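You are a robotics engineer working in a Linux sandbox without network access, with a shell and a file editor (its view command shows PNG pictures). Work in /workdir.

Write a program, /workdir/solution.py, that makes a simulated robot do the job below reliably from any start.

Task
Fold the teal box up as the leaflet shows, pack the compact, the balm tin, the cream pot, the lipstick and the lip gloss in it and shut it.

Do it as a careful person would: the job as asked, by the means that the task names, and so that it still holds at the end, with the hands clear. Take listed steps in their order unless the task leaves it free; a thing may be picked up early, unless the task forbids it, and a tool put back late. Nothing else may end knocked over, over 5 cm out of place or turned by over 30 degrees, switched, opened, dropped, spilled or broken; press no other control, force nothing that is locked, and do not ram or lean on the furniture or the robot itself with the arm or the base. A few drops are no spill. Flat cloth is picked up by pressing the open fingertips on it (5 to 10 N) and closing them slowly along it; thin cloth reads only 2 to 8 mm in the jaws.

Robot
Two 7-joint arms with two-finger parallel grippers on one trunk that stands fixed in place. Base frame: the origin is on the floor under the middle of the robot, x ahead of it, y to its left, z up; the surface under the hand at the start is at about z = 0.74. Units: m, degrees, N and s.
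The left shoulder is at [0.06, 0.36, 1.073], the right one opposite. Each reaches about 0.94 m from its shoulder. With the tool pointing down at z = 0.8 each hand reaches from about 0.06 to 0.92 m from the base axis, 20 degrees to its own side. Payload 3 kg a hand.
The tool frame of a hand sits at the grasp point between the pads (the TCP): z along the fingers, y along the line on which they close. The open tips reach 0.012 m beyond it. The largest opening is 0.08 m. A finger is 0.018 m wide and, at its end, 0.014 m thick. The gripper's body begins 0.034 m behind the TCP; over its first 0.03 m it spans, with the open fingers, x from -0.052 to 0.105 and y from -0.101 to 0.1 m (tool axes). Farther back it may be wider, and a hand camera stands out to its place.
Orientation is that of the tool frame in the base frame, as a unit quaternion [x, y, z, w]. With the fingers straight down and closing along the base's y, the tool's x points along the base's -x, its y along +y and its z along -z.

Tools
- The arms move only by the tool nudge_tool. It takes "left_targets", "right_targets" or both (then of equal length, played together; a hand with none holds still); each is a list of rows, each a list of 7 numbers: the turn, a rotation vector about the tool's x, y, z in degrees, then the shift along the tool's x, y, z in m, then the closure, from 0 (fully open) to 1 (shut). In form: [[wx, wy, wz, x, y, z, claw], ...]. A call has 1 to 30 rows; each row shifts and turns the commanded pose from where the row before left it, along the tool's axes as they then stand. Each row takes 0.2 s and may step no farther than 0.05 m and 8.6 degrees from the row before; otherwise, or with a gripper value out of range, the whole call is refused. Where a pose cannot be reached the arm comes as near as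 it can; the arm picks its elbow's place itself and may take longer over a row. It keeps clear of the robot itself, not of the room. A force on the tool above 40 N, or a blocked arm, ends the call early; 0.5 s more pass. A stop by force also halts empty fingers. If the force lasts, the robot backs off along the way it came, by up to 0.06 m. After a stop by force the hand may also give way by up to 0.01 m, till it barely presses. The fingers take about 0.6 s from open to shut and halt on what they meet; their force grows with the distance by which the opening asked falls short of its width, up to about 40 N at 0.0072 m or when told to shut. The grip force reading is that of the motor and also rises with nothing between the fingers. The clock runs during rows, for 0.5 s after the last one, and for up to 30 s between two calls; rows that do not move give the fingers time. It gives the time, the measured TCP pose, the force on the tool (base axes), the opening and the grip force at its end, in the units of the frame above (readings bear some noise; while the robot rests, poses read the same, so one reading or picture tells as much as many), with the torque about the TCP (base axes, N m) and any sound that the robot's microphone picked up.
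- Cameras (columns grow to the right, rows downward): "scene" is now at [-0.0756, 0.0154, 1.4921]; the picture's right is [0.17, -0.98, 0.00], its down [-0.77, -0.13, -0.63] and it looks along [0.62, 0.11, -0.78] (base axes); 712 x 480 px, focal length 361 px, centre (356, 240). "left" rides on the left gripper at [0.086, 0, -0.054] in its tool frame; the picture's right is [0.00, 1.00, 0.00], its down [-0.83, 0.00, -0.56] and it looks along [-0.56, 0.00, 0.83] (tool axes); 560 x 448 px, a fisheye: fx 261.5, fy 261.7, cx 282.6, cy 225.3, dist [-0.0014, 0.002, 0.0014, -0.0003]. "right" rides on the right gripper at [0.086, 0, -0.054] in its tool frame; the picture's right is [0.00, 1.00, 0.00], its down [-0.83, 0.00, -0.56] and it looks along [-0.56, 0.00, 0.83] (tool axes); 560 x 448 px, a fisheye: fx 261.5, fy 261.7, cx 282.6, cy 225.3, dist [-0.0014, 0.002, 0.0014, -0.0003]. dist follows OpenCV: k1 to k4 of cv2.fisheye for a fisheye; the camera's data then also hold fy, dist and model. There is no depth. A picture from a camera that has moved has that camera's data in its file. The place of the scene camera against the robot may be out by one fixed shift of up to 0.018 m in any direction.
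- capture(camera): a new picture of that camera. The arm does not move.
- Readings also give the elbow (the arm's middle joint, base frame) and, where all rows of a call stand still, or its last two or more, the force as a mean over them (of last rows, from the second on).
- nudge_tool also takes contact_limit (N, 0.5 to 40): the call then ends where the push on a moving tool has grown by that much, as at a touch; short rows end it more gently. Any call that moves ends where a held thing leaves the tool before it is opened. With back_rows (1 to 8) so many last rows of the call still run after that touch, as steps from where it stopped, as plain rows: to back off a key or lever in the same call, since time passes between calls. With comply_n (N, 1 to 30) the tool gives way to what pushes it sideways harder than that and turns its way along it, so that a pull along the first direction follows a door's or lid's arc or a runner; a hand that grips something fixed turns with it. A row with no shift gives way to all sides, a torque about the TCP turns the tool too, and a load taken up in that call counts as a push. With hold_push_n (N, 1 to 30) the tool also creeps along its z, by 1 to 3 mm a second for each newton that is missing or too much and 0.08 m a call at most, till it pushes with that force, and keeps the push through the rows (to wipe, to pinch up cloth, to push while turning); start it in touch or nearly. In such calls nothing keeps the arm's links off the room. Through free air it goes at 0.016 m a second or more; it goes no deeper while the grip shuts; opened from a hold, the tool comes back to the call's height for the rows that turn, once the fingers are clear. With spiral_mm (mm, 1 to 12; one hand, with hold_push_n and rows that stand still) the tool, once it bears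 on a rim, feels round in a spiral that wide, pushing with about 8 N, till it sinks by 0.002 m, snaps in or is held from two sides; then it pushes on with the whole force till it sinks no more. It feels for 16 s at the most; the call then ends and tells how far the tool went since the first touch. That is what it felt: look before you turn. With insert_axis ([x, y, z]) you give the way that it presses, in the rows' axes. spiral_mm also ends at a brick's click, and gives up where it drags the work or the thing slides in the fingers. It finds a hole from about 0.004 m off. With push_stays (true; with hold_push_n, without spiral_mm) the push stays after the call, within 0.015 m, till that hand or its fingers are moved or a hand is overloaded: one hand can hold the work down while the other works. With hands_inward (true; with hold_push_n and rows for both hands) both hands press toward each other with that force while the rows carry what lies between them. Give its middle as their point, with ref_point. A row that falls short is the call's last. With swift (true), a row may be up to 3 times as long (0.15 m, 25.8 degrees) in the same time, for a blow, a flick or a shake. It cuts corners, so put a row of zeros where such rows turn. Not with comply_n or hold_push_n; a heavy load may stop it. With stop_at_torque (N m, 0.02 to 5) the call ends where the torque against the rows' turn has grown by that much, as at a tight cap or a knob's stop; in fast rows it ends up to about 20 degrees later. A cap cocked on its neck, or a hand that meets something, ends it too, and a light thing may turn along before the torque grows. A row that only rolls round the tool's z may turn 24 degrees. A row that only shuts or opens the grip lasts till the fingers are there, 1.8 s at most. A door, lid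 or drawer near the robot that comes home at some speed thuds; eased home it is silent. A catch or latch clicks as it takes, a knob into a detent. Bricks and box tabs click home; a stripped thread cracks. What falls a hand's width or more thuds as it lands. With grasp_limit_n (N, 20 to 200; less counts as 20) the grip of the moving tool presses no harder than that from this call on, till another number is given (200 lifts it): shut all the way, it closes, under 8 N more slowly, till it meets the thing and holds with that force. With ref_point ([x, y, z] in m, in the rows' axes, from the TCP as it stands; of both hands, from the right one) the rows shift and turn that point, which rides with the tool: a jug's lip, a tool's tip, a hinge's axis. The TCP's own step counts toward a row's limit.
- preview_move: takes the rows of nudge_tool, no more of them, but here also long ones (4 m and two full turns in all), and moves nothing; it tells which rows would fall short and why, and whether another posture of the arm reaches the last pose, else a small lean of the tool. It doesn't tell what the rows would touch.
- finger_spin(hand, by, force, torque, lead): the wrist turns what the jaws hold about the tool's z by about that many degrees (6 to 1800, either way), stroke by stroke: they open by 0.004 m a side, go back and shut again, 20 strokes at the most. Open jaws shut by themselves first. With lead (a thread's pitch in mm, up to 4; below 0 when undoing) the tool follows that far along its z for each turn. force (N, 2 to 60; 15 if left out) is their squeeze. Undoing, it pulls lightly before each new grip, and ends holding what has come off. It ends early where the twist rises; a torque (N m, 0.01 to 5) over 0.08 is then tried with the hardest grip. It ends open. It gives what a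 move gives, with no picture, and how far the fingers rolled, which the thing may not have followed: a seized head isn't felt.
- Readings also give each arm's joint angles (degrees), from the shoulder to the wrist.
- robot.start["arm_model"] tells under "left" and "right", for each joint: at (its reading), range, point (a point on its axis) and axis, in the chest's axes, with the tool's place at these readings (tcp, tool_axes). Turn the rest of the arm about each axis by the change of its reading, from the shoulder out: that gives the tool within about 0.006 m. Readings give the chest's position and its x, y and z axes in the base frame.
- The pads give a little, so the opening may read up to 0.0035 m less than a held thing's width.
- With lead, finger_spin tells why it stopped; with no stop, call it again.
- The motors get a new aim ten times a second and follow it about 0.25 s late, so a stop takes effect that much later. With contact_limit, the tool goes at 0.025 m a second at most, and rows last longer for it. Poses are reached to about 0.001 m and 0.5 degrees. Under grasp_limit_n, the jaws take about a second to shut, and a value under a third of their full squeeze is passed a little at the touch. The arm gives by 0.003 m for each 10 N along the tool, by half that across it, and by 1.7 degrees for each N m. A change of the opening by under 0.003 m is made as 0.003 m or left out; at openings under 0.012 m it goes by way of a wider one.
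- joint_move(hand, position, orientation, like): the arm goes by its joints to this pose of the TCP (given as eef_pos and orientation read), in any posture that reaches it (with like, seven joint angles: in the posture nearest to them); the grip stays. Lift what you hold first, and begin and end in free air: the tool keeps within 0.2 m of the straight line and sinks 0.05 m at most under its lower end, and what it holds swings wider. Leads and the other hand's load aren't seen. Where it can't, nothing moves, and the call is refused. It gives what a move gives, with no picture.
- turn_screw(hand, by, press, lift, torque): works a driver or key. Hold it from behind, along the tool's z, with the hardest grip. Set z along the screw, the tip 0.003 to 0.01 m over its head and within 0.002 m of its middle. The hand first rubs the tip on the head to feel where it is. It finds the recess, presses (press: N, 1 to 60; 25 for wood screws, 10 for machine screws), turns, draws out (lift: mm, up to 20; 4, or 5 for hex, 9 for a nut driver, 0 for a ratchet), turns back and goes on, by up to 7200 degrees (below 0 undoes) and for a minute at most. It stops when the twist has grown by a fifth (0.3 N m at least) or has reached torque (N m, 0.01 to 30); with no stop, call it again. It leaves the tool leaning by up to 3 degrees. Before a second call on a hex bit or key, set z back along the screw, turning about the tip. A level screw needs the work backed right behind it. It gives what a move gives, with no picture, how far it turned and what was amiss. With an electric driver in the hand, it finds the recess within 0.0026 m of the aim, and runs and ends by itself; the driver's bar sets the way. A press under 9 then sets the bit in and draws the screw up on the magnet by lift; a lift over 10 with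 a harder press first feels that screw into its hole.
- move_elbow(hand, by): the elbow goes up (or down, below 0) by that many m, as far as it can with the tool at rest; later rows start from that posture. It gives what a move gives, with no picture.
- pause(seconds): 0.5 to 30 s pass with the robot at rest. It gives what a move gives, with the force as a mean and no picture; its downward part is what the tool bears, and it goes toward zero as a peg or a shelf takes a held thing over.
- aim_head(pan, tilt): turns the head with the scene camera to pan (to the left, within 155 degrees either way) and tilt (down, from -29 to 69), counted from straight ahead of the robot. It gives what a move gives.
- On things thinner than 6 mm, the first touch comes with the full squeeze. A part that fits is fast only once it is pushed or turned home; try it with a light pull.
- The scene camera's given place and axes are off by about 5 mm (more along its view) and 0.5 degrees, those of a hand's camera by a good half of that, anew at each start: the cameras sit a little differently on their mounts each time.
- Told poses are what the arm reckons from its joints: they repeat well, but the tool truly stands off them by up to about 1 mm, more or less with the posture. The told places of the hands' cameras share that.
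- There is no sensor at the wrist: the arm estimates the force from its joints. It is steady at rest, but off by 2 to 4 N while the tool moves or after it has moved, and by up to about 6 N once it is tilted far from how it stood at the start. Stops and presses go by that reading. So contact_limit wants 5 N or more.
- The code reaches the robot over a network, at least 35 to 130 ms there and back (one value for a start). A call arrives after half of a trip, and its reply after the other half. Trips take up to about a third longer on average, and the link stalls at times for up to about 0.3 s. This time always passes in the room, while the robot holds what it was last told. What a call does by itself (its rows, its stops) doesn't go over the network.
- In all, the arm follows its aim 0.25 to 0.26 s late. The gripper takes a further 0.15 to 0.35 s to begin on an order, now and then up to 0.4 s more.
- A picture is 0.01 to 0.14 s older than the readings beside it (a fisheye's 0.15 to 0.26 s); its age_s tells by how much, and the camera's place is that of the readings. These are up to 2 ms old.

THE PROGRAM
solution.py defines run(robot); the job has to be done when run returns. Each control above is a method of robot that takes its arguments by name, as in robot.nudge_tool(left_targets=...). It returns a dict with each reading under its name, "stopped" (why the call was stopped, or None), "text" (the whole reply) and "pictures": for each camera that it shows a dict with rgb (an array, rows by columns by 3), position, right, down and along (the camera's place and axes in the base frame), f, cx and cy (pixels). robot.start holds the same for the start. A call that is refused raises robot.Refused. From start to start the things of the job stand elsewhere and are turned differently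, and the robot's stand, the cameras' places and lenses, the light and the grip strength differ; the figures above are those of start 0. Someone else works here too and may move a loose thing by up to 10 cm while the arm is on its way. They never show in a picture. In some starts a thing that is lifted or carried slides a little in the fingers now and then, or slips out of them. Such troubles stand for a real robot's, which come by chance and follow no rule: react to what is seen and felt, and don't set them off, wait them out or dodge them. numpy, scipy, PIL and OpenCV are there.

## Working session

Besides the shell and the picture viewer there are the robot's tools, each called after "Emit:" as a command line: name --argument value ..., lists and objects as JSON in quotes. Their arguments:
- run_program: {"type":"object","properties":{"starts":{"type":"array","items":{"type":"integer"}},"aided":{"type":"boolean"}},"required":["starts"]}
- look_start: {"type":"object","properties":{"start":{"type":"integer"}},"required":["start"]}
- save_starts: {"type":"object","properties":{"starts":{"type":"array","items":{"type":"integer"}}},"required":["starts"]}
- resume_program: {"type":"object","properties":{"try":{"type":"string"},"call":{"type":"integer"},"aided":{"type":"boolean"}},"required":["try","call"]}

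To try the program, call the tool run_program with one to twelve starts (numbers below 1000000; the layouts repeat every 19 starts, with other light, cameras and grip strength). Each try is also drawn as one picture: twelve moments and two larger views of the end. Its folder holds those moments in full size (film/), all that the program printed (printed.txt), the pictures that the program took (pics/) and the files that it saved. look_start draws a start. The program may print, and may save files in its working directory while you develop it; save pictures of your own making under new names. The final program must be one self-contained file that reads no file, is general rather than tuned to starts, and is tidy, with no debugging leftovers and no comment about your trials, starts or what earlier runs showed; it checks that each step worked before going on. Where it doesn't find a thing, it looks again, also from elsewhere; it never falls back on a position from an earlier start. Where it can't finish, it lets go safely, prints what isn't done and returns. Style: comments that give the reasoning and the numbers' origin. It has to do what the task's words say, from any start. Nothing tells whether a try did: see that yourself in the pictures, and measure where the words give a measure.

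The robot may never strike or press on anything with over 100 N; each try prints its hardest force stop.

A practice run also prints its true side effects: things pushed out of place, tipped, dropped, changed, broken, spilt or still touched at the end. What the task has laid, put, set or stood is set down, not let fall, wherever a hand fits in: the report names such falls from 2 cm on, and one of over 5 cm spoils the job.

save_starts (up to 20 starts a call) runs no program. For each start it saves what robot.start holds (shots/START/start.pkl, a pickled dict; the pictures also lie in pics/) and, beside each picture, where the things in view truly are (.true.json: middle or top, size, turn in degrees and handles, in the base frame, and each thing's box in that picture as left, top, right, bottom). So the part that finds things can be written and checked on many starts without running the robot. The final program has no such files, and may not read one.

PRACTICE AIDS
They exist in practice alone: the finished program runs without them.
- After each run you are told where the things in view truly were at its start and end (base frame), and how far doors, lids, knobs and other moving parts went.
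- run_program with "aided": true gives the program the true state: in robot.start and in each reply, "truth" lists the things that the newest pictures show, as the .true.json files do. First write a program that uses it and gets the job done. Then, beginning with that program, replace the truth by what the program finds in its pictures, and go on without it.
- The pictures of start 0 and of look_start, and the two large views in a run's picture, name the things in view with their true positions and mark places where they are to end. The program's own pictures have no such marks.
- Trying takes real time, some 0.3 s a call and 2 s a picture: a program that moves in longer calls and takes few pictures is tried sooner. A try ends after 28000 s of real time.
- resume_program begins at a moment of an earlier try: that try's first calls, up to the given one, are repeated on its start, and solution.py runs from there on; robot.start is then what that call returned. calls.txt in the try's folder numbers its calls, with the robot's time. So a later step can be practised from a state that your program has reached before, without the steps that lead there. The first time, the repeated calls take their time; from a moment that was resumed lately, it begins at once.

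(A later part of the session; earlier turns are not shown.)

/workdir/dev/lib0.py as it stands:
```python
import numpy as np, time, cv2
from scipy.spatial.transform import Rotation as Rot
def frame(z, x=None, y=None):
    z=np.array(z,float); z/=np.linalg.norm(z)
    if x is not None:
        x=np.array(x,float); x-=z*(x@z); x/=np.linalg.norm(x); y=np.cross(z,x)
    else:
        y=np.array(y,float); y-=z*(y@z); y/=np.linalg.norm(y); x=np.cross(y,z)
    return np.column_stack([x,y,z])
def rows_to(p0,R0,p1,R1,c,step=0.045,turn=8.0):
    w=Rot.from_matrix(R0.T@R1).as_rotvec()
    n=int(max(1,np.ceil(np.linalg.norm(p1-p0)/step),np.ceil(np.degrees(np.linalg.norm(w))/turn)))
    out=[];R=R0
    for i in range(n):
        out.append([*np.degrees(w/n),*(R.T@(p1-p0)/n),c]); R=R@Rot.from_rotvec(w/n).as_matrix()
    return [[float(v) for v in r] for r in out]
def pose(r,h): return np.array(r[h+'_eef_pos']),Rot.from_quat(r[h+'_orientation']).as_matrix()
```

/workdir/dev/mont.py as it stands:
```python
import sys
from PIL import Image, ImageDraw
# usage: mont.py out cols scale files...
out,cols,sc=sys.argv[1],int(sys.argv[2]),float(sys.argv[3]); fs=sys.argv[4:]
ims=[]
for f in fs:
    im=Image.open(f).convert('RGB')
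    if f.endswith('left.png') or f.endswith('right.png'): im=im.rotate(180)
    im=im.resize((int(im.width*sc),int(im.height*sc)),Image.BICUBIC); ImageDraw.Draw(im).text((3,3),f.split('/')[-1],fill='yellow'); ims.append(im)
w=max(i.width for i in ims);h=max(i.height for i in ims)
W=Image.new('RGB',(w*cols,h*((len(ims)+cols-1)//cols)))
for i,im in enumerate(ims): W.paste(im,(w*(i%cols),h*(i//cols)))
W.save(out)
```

View /workdir/m.png

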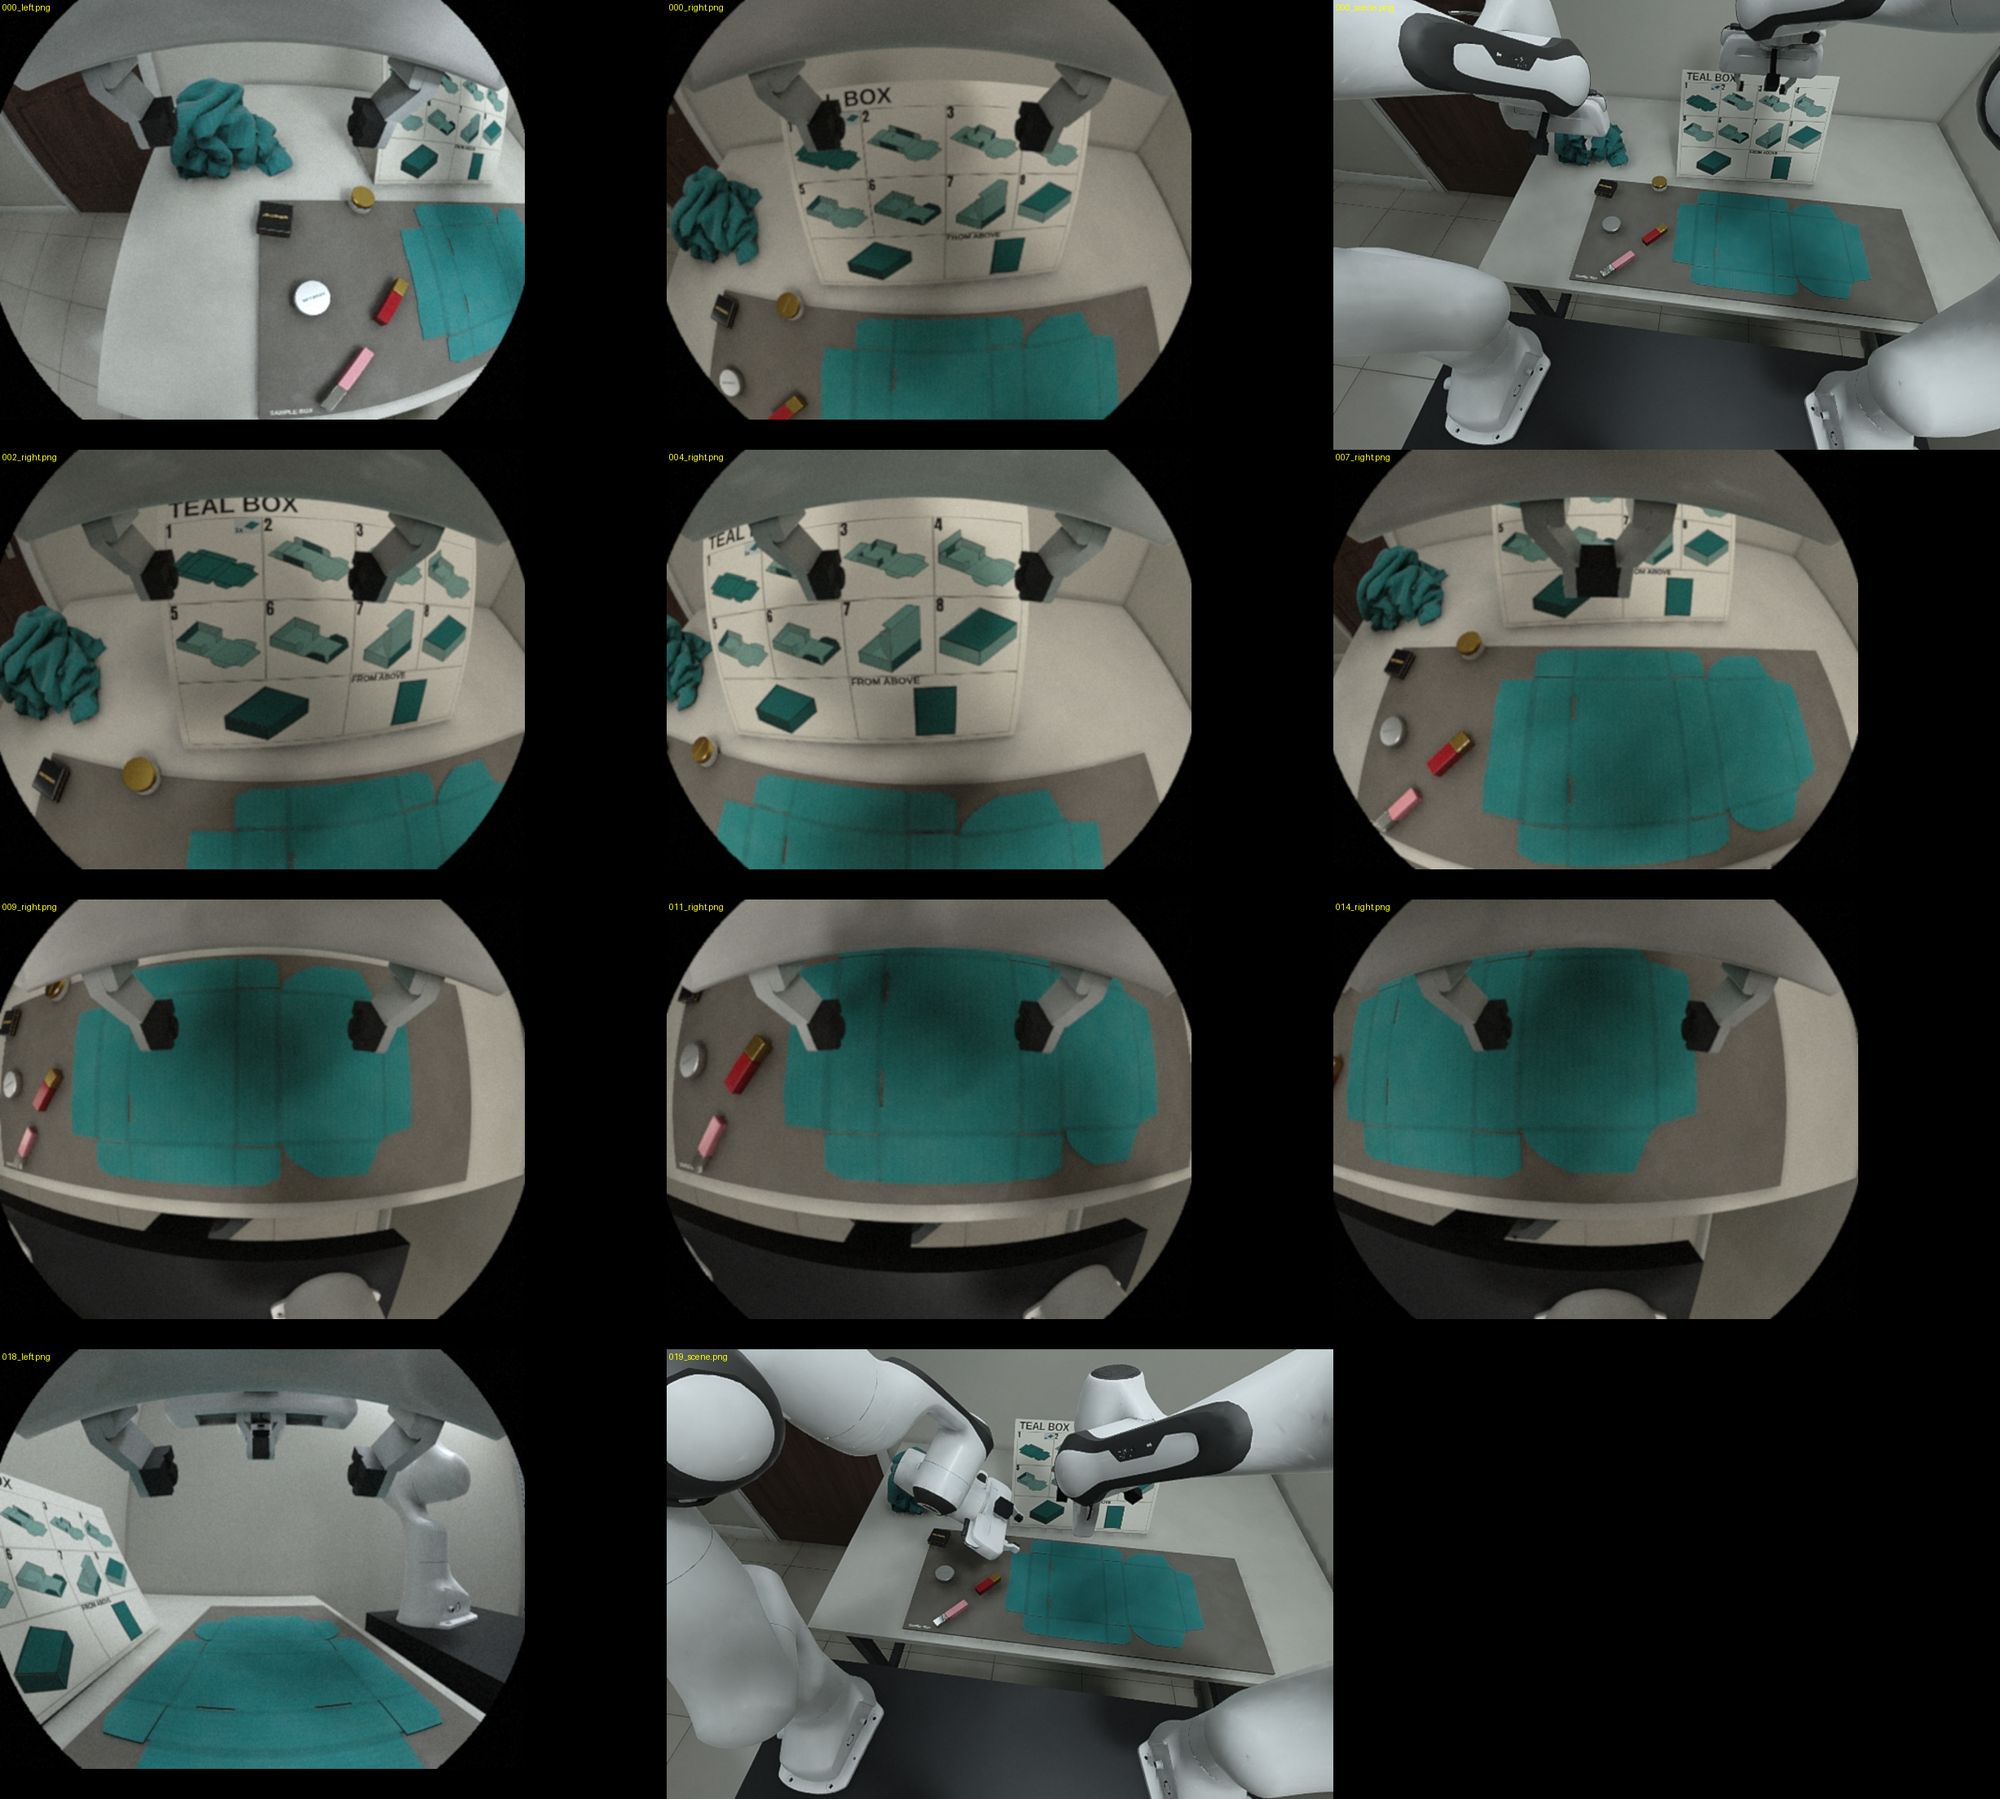

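View /workdir/runs/003_start7/film.png

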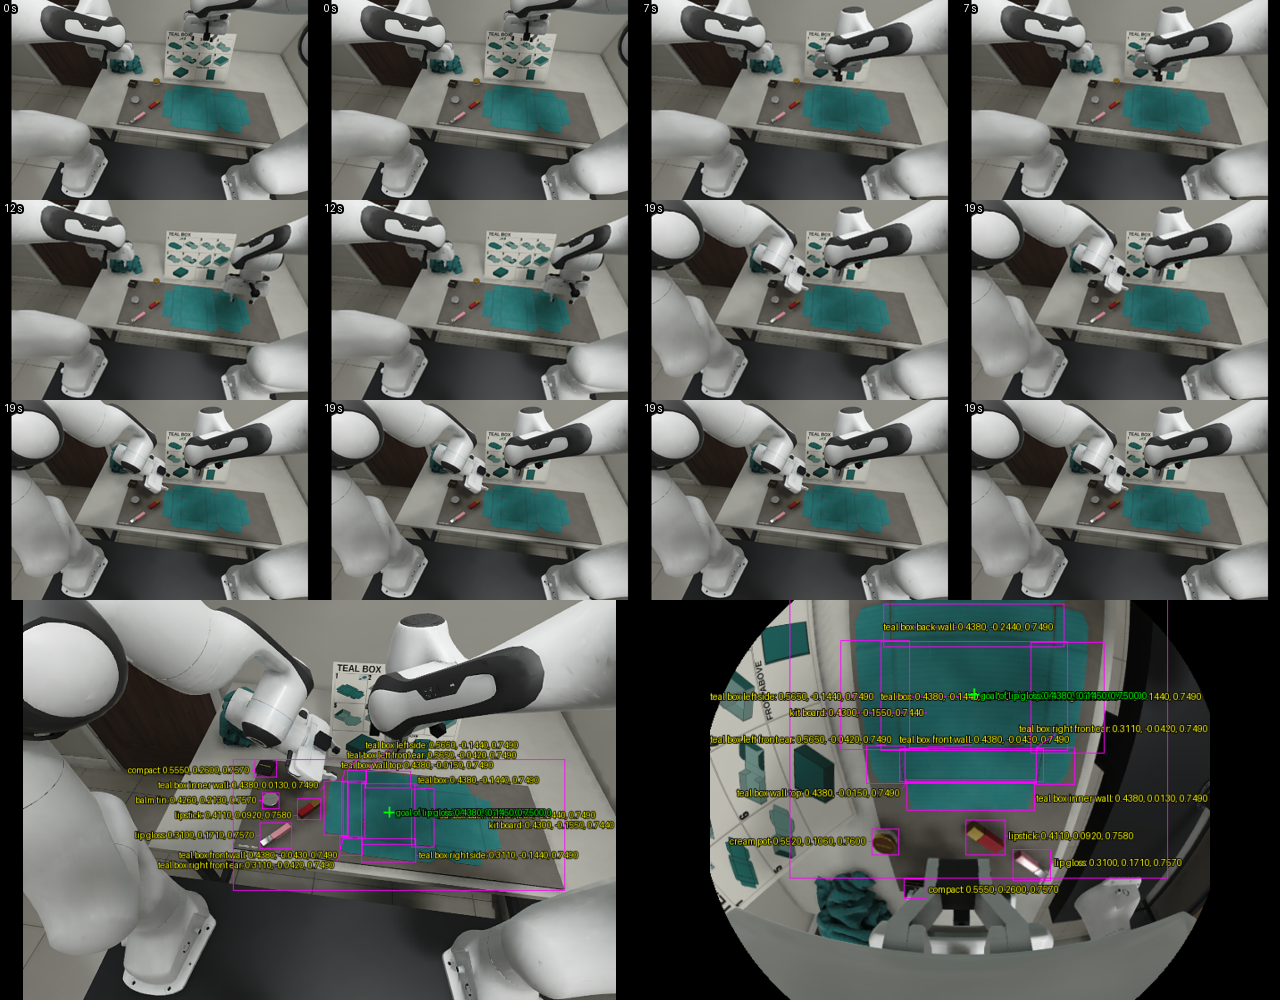

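```bash
cd /workdir; cat > dev/cam.py <<'E'
import numpy as np, json, cv2
from PIL import Image
def load(f):
    p=json.load(open(f[:-4]+'.json')); p['rgb']=np.array(Image.open(f).convert('RGB')); return p
def project(pic,P):
    d=np.asarray(P,float)-np.array(pic['position'])
    x,y,z=d@np.array(pic['right']),d@np.array(pic['down']),d@np.array(pic['along'])
    if pic.get('model')=='fisheye':
        r=np.hypot(x,y)+1e-12;t=np.arctan2(r,z);k=pic['dist']
        td=t*(1+k[0]*t**2+k[1]*t**4+k[2]*t**6+k[3]*t**8)
        return np.stack([pic['cx']+pic['f']*td*x/r,pic['cy']+pic['fy']*td*y/r],-1)
    return np.stack([pic['cx']+pic['f']*x/z,pic['cy']+pic['f']*y/z],-1)
def top(pic,c,hx,hy,res,z):
    xs=c[0]+hx-np.arange(int(2*hx/res))*res; ys=c[1]+hy-np.arange(int(2*hy/res))*res
    X,Y=np.meshgrid(xs,ys,indexing='ij'); uv=project(pic,np.stack([X,Y,X*0+z],-1)).astype(np.float32)
    return cv2.remap(pic['rgb'],uv[...,0],uv[...,1],cv2.INTER_CUBIC)
E
python3 -c "
import sys;sys.path.insert(0,'dev')
from cam import *
d='runs/003_start7/pics/'
a=Image.open(d+'002_right.png').rotate(180).crop((165,50,515,250)).resize((1750,1000),Image.LANCZOS)
b=Image.open(d+'004_right.png').rotate(180).crop((40,50,390,250)).resize((1750,1000),Image.LANCZOS)
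W=Image.new('RGB',(1750,2000));W.paste(a,(0,0));W.paste(b,(0,1000));W.resize((1225,1400)).point(lambda v:min(255,v*1.4)).save('m.png')
ims=[]
for f in ['011','014']:
    im=top(load(d+f+'_right.png'),[0.438,-0.144-0.06],0.17,0.28,0.0004,0.75).astype(float)
    im=np.clip(im*1.7,0,255).astype(np.uint8)
    for x in range(-150,151,50):
        for y in range(-300,201,50):
            cv2.drawMarker(im,(int((220-y)/0.4),int((170-x)/0.4)),(255,0,0),cv2.MARKER_CROSS,8)
    ims.append(im)
Image.fromarray(np.vstack(ims)).save('m2.png')
"
```

```text
(no output)
```

View /workdir/m.png

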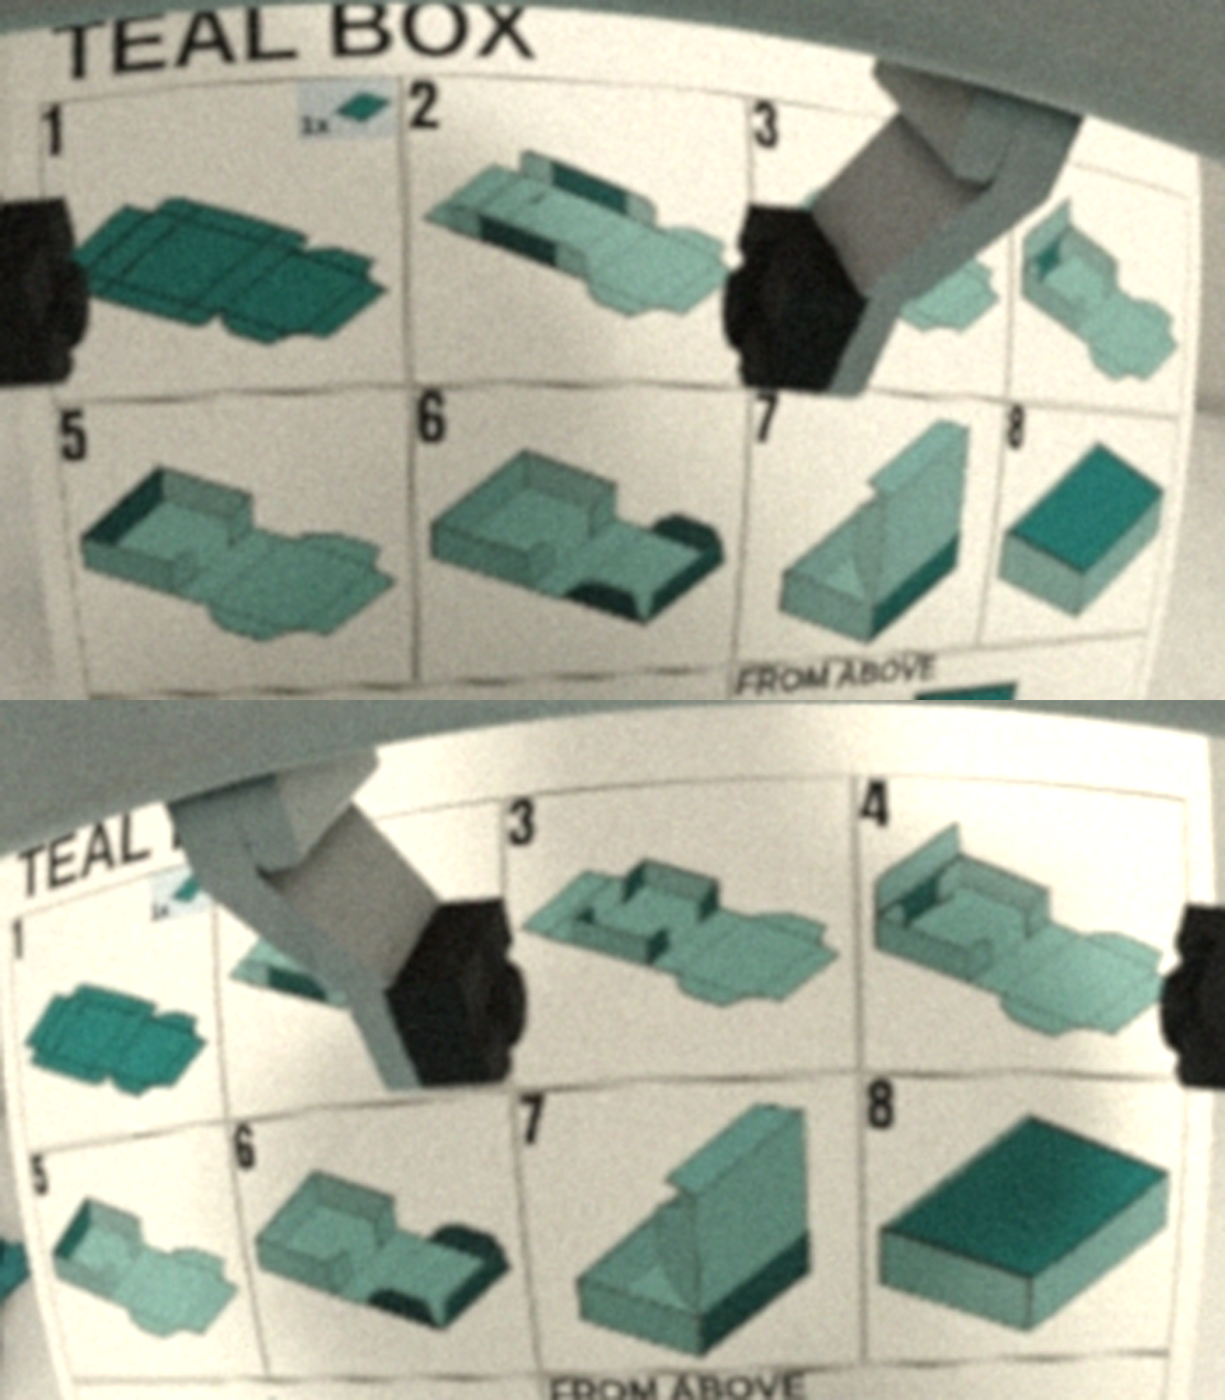

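View /workdir/m2.png

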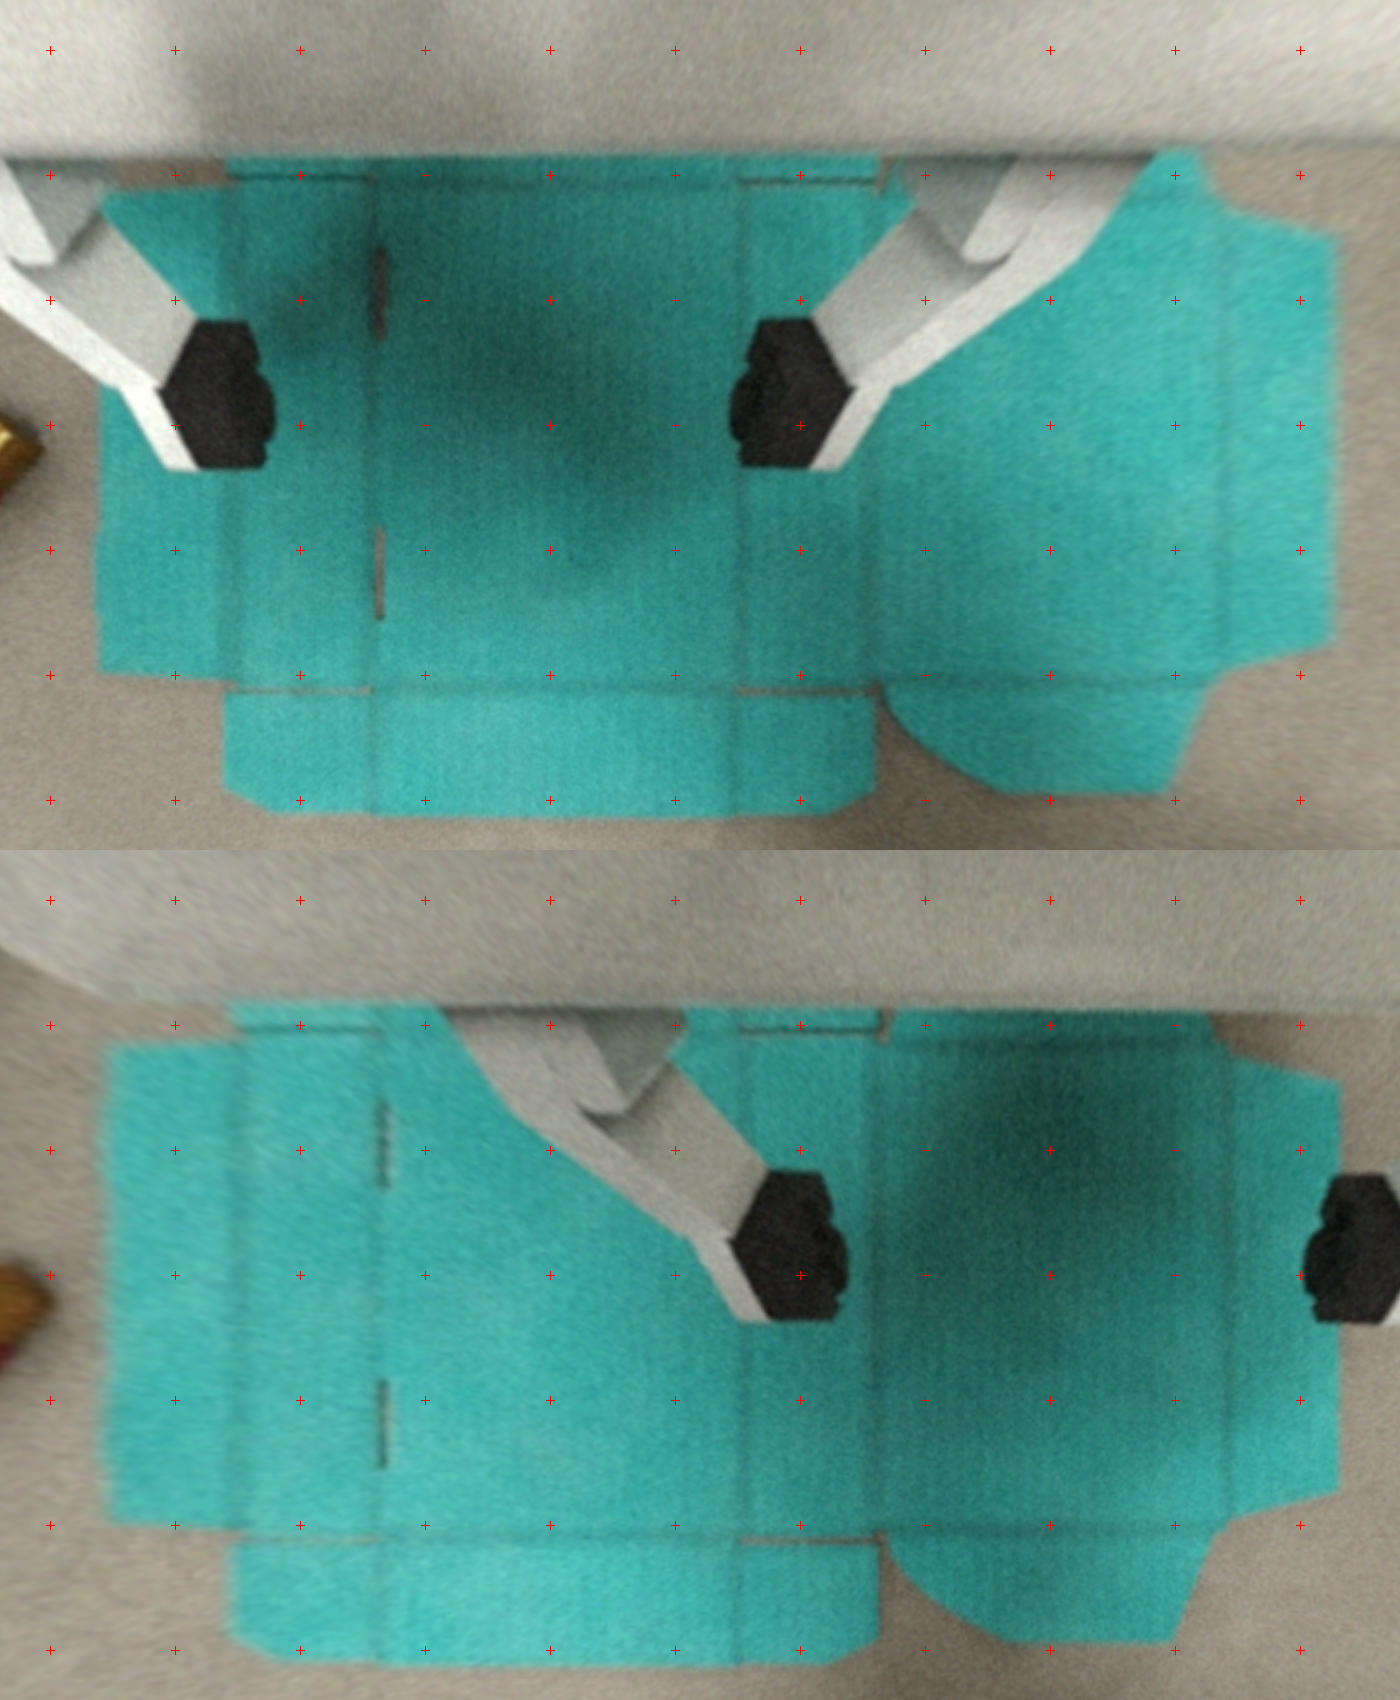

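```bash
cd /workdir; cat dev/lib0.py > solution.py; cat >> solution.py <<'E'
def run(robot):
    r=robot.start
    C=np.array([t for t in r['truth'] if t['name']=='teal box'][0]['centre']); C[2]=0.748
    def rep(tag,h):
        tr={t['name'][9:]:t.get('now',(t.get('centre'),t.get('yaw'),t.get('tilt'))) for t in r.get('truth',[]) if t['name'] in('teal box','teal box left side')}
        print(tag,h,np.round((np.array(r[h+'_eef_pos'])-C)*1000,1),r[h+'_wrist_force'],r['stopped'],r['clock'],tr)
    def go(h,p,R,c=0,step=0.045,**k):
        nonlocal r
        r=robot.nudge_tool(**{h+'_targets':rows_to(*pose(r,h),C+np.array(p,float)/1000,R,c,step)},**k)
        rep('go',h)
    def rel(h,d,c,n=1,**k):
        nonlocal r
        R=pose(r,h)[1]
        r=robot.nudge_tool(**{h+'_targets':[[0,0,0,*map(float,R.T@np.array(d)/1000/n),c]]*n},**k)
        rep('rel'+str(d),h)
    RR=frame([0,0.35,-1],x=[0,-1,0]); RL=frame([0,0,-1],x=[0,1,0])
    go('right',[-45,-60,150],RR,1)
    go('right',[-45,-60,25],RR,1)
    for i in range(2): rel('right',[0,0,0],1)
    for i in range(6): rel('right',[0,0,-2],1)
    for i in range(2): rel('right',[0,0,0],1)
    go('left',[175,45,150],RL,1)
    rep('','right')
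    go('left',[175,45,20],RL,1)
    robot.capture(camera='left')
    for i in range(10): rel('left',[0,0,-1],1)
    rel('left',[0,0,1.5],1)
    robot.capture(camera='left')
    for i in range(12): rel('left',[-1,0,0],1)
    robot.capture(camera='left')
    for i in range(5): rel('left',[-0.5*i,0,4],1,2)
    rep('','right')
    robot.capture(camera='left');robot.capture(camera='right');robot.capture(camera='scene')
E
```

```text
(no output)
```

Emit:
run_program --starts '[8]' --aided true

```text
start 8: the program ran to its end; ended at 42 s after 48 calls; force stops 0; side effects: flat box is still touched; flat box left side is still touched; picture: runs/004_start8/film.png
truly, at the start (base frame, m): teal box middle [0.488, -0.094, 0.749], turned -180.0 degrees; compact middle [0.451, 0.294, 0.757], turned -150.0 degrees; teal box inside top [0.488, -0.095, 0.75], turned -180.0 degrees; balm tin middle [0.592, 0.193, 0.757], turned 131.0 degrees; cream pot middle [0.704, 0.191, 0.752], turned -139.0 degrees; lipstick middle [0.478, 0.139, 0.758], turned 148.0 degrees; lip gloss middle [0.34, 0.106, 0.757], turned -112.0 degrees; kit board middle [0.48, -0.105, 0.744], turned -90.0 degrees; teal box front wall middle [0.488, 0.007, 0.749], turned to -0.0 degrees (shut 90.0, open 0.0); teal box left side middle [0.615, -0.094, 0.749], turned to 0.0 degrees (shut 90.0, open 0.0); teal box back wall middle [0.488, -0.194, 0.749], turned to -0.0 degrees (shut 90.0, open 0.0); teal box wall top middle [0.488, 0.035, 0.749], turned to -0.0 degrees (shut 90.0, open 0.0); teal box left front ear middle [0.615, 0.008, 0.749], turned to -0.0 degrees (shut 90.0, open 0.0); teal box left back ear middle [0.615, -0.194, 0.749], turned to 0.0 degrees (shut 90.0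, open 0.0); teal box inner wall middle [0.488, 0.063, 0.749], turned to -0.0 degrees (shut 90.0, open 0.0); teal box right side middle [0.361, -0.094, 0.749], turned to 0.0 degrees (shut 90.0, open 0.0)
truly, at the end (base frame, m): teal box middle [0.487, -0.093, 0.749], turned -179.0 degrees; compact middle [0.451, 0.294, 0.757], turned -150.0 degrees; teal box inside top [0.487, -0.094, 0.75], turned -179.0 degrees; balm tin middle [0.592, 0.193, 0.757], turned 131.0 degrees; cream pot middle [0.704, 0.191, 0.752], turned -139.0 degrees; lipstick middle [0.478, 0.139, 0.758], turned 148.0 degrees; lip gloss middle [0.34, 0.106, 0.757], turned -112.0 degrees; teal box back wall middle [0.488, -0.194, 0.749], turned to 0.0 degrees (shut 90.0, open 0.0); teal box left side middle [0.612, -0.092, 0.759], turned to 22.9 degrees (shut 90.0, open 0.0); kit board middle [0.48, -0.105, 0.744], turned -90.0 degrees; teal box left front ear middle [0.61, 0.01, 0.759], turned to 0.0 degrees (shut 90.0, open 0.0); teal box right back ear middle [0.361, -0.195, 0.749], turned to 0.0 degrees (shut 90.0, open 0.0); teal box right side middle [0.36, -0.095, 0.749], turned to 0.0 degrees (shut 90.0, open 0.0); teal box lid middle [0.489, -0.291, 0.749], turned to -0.0 degrees (shut 90.0, open 0.0); teal box left back ear middle [0.613, -0.192, 0.759], turned to 0.0 degrees (shut 90.0, open 0.0); teal box right lid wing middle [0.371, -0.296, 0.749], turned to 0.0 degrees (shut 90.0, open 0.0)
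truly, parts that move: teal box front wall turns from 90 (shut) to 0 (open) degrees: -0 at the start, -0 to -0 on the way, 0 at the end; teal box left side turns from 90 (shut) to 0 (open) degrees: 0 at the start, 0 to 22.9 on the way, 22.9 at the end; teal box back wall turns from 90 (shut) to 0 (open) degrees: -0 at the start, -0 to -0 on the way, 0 at the end; teal box wall top turns from 90 (shut) to 0 (open) degrees: -0 at the start, -0 to -0 on the way, -0 at the end; teal box left front ear turns from 90 (shut) to 0 (open) degrees: -0 at the start, -0 to -0 on the way, 0 at the end; teal box left back ear turns from 90 (shut) to 0 (open) degrees: 0 at the start, 0 to 0 on the way, 0 at the end; teal box inner wall turns from 90 (shut) to 0 (open) degrees: -0 at the start, -0 to -0 on the way, -0 at the end; teal box right side turns from 90 (shut) to 0 (open) degrees: 0 at the start, 0 to 0 on the way, 0 at the end
left [174.5  45.1  12.4] [-1.6, 0.8, 6.2] None 25.2 {'': ([0.488, -0.094, 0.749], -180.0, 0), 'left side': 0.0}
rel[0, 0, 1.5] left [174.5  45.1  12.4] [-0.9, 0.5, 4.6] None 26.0 {'': ([0.488, -0.094, 0.749], -180.0, 0), 'left side': 0.0}
rel[-1, 0, 0] left [174.   45.1  12.3] [0.8, 0.7, 4.4] None 27.0 {'': ([0.488, -0.094, 0.749], -180.0, 0), 'left side': 0.0}
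rel[-1, 0, 0] left [173.   44.9  12.3] [0.8, 0.2, 1.7] None 27.8 {'': ([0.488, -0.094, 0.749], -180.0, 0), 'left side': 0.0}
rel[-1, 0, 0] left [171.2  45.1  12.5] [0.0, 0.3, 1.0] None 28.6 {'': ([0.488, -0.094, 0.749], -180.0, 0), 'left side': 0.0}
rel[-1, 0, 0] left [170.6  45.6  12.6] [-0.7, -0.2, 0.8] None 29.4 {'': ([0.488, -0.094, 0.749], -180.0, 0), 'left side': 0.0}
rel[-1, 0, 0] left [169.2  45.3  12.6] [0.3, -0.3, 0.9] None 30.3 {'': ([0.488, -0.094, 0.749], -180.0, 0), 'left side': 0.0}
rel[-1, 0, 0] left [168.8  45.3  12.3] [1.0, 0.2, 2.3] None 31.3 {'': ([0.488, -0.094, 0.749], -180.0, 0), 'left side': 0.0}
rel[-1, 0, 0] left [167.3  45.   12.3] [0.2, -0.3, -0.1] None 32.1 {'': ([0.488, -0.094, 0.749], -180.0, 0), 'left side': 0.0}
rel[-1, 0, 0] left [166.6  45.   12.4] [0.4, 0.2, 0.1] None 32.9 {'': ([0.488, -0.094, 0.749], -180.0, 0), 'left side': 0.0}
rel[-1, 0, 0] left [166.5  45.1  12.8] [2.6, 0.1, 0.4] None 33.7 {'': ([0.488, -0.094, 0.749], -180.0, 0), 'left side': 0.4}
rel[-1, 0, 0] left [166.1  45.4  12.9] [4.6, 1.1, 0.3] None 34.5 {'': ([0.488, -0.093, 0.749], -180.0, 0), 'left side': 0.5}
rel[-1, 0, 0] left [165.8  46.   12.2] [4.8, 1.5, 0.4] None 35.5 {'': ([0.488, -0.093, 0.749], -180.0, 0), 'left side': 0.0}
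rel[-1, 0, 0] left [165.1  46.4  12.8] [4.9, 2.3, 0.6] None 36.3 {'': ([0.487, -0.093, 0.749], -180.0, 0), 'left side': 0.5}
rel[-0.0, 0, 4] left [165.   46.7  15.5] [4.5, 3.0, 0.1] None 37.5 {'': ([0.487, -0.093, 0.749], -180.0, 0), 'left side': 3.6}
rel[-0.5, 0, 4] left [164.3  46.3  19.8] [4.8, 2.4, -0.2] None 38.5 {'': ([0.487, -0.093, 0.749], -180.0, 0), 'left side': 8.3}
rel[-1.0, 0, 4] left [163.2  46.7  23.7] [7.0, 3.6, 1.2] None 39.5 {'': ([0.487, -0.093, 0.749], -179.0, 0), 'left side': 12.8}
rel[-1.5, 0, 4] left [161.9  46.9  27.5] [6.0, 1.9, 0.8] None 40.5 {'': ([0.487, -0.093, 0.749], -179.0, 0), 'left side': 17.1}
rel[-2.0, 0, 4] left [160.2  46.7  32.4] [5.3, 3.2, 1.2] None 41.6 {'': ([0.487, -0.093, 0.749], -179.0, 0), 'left side': 22.9}
 right [-45.  -61.4  16.6] [-2.5, -3.7, 10.2] None 41.6 {'': ([0.487, -0.093, 0.749], -179.0, 0), 'left side': 22.9}
```

```bash
cd /workdir; head -26 runs/004_start8/printed.txt | cut -c1-80; python3 dev/mont.py m.png 3 1 $(ls runs/004_start8/pics/*.png | tail -6)
```

```text
go right [-45.6 -59.5 149.7] [0.7, -0.7, -1.3] None 3.0 {'': ([0.488, -0.094, 0.
go right [-45.3 -61.7  24.8] [0.4, -1.9, 0.0] None 4.2 {'': ([0.488, -0.094, 0.7
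rel[0, 0, 0] right [-45.2 -61.6  25.2] [0.6, -2.0, -0.2] None 5.1 {'': ([0.488, 
rel[0, 0, 0] right [-45.2 -61.6  25.2] [0.5, -2.0, -0.2] None 5.9 {'': ([0.488, 
rel[0, 0, -2] right [-44.5 -61.4  23.6] [0.8, -1.6, -0.2] None 6.7 {'': ([0.488,
rel[0, 0, -2] right [-44.6 -61.3  21.2] [0.9, -2.0, -0.7] None 7.5 {'': ([0.488,
rel[0, 0, -2] right [-44.4 -61.3  19.4] [1.1, -2.0, -0.1] None 8.4 {'': ([0.488,
rel[0, 0, -2] right [-44.7 -61.5  17.5] [1.3, -2.4, 0.2] None 9.2 {'': ([0.488, 
rel[0, 0, -2] right [-44.5 -61.2  16.7] [0.6, -2.4, 3.6] None 10.0 {'': ([0.488,
rel[0, 0, -2] right [-44.5 -61.2  16.6] [-0.5, -3.0, 8.4] None 10.8 {'': ([0.488
rel[0, 0, 0] right [-44.5 -61.2  16.6] [-0.4, -2.8, 8.6] None 11.7 {'': ([0.488,
rel[0, 0, 0] right [-44.5 -61.2  16.6] [-0.4, -2.8, 8.5] None 12.5 {'': ([0.488,
go left [175.   44.2 149.9] [0.1, 0.2, 2.3] None 15.5 {'': ([0.488, -0.094, 0.74
 right [-44.4 -61.2  16.6] [-0.1, -1.4, 8.8] None 15.5 {'': ([0.488, -0.094, 0.7
go left [174.8  45.7  21. ] [0.3, 0.2, 1.1] None 16.7 {'': ([0.488, -0.094, 0.74
rel[0, 0, -1] left [174.4  45.3  20. ] [-0.5, 1.0, 2.3] None 17.7 {'': ([0.488, 
rel[0, 0, -1] left [174.3  45.2  19.8] [-0.7, 0.9, 2.7] None 18.6 {'': ([0.488, 
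rel[0, 0, -1] left [174.2  45.1  18.3] [-0.7, 1.2, 3.1] None 19.4 {'': ([0.488, 
rel[0, 0, -1] left [174.1  45.2  17.1] [-0.4, 0.9, 4.7] None 20.2 {'': ([0.488, 
rel[0, 0, -1] left [174.1  45.1  17. ] [-0.5, 0.7, 4.6] None 21.0 {'': ([0.488, 
rel[0, 0, -1] left [174.   45.   15.9] [-1.0, 1.6, 3.6] None 21.9 {'': ([0.488, 
rel[0, 0, -1] left [173.8  45.1  15. ] [-1.4, 0.9, 3.2] None 22.7 {'': ([0.488, 
rel[0, 0, -1] left [174.7  44.7  13.9] [-1.8, 0.5, 4.4] None 23.5 {'': ([0.488, 
rel[0, 0, -1] left [174.5  45.2  12.5] [-1.2, -0.2, 5.2] None 24.3 {'': ([0.488,
rel[0, 0, -1] left [174.5  45.1  12.4] [-1.6, 0.8, 6.2] None 25.2 {'': ([0.488, 
rel[0, 0, 1.5] left [174.5  45.1  12.4] [-0.9, 0.5, 4.6] None 26.0 {'': ([0.488,
```

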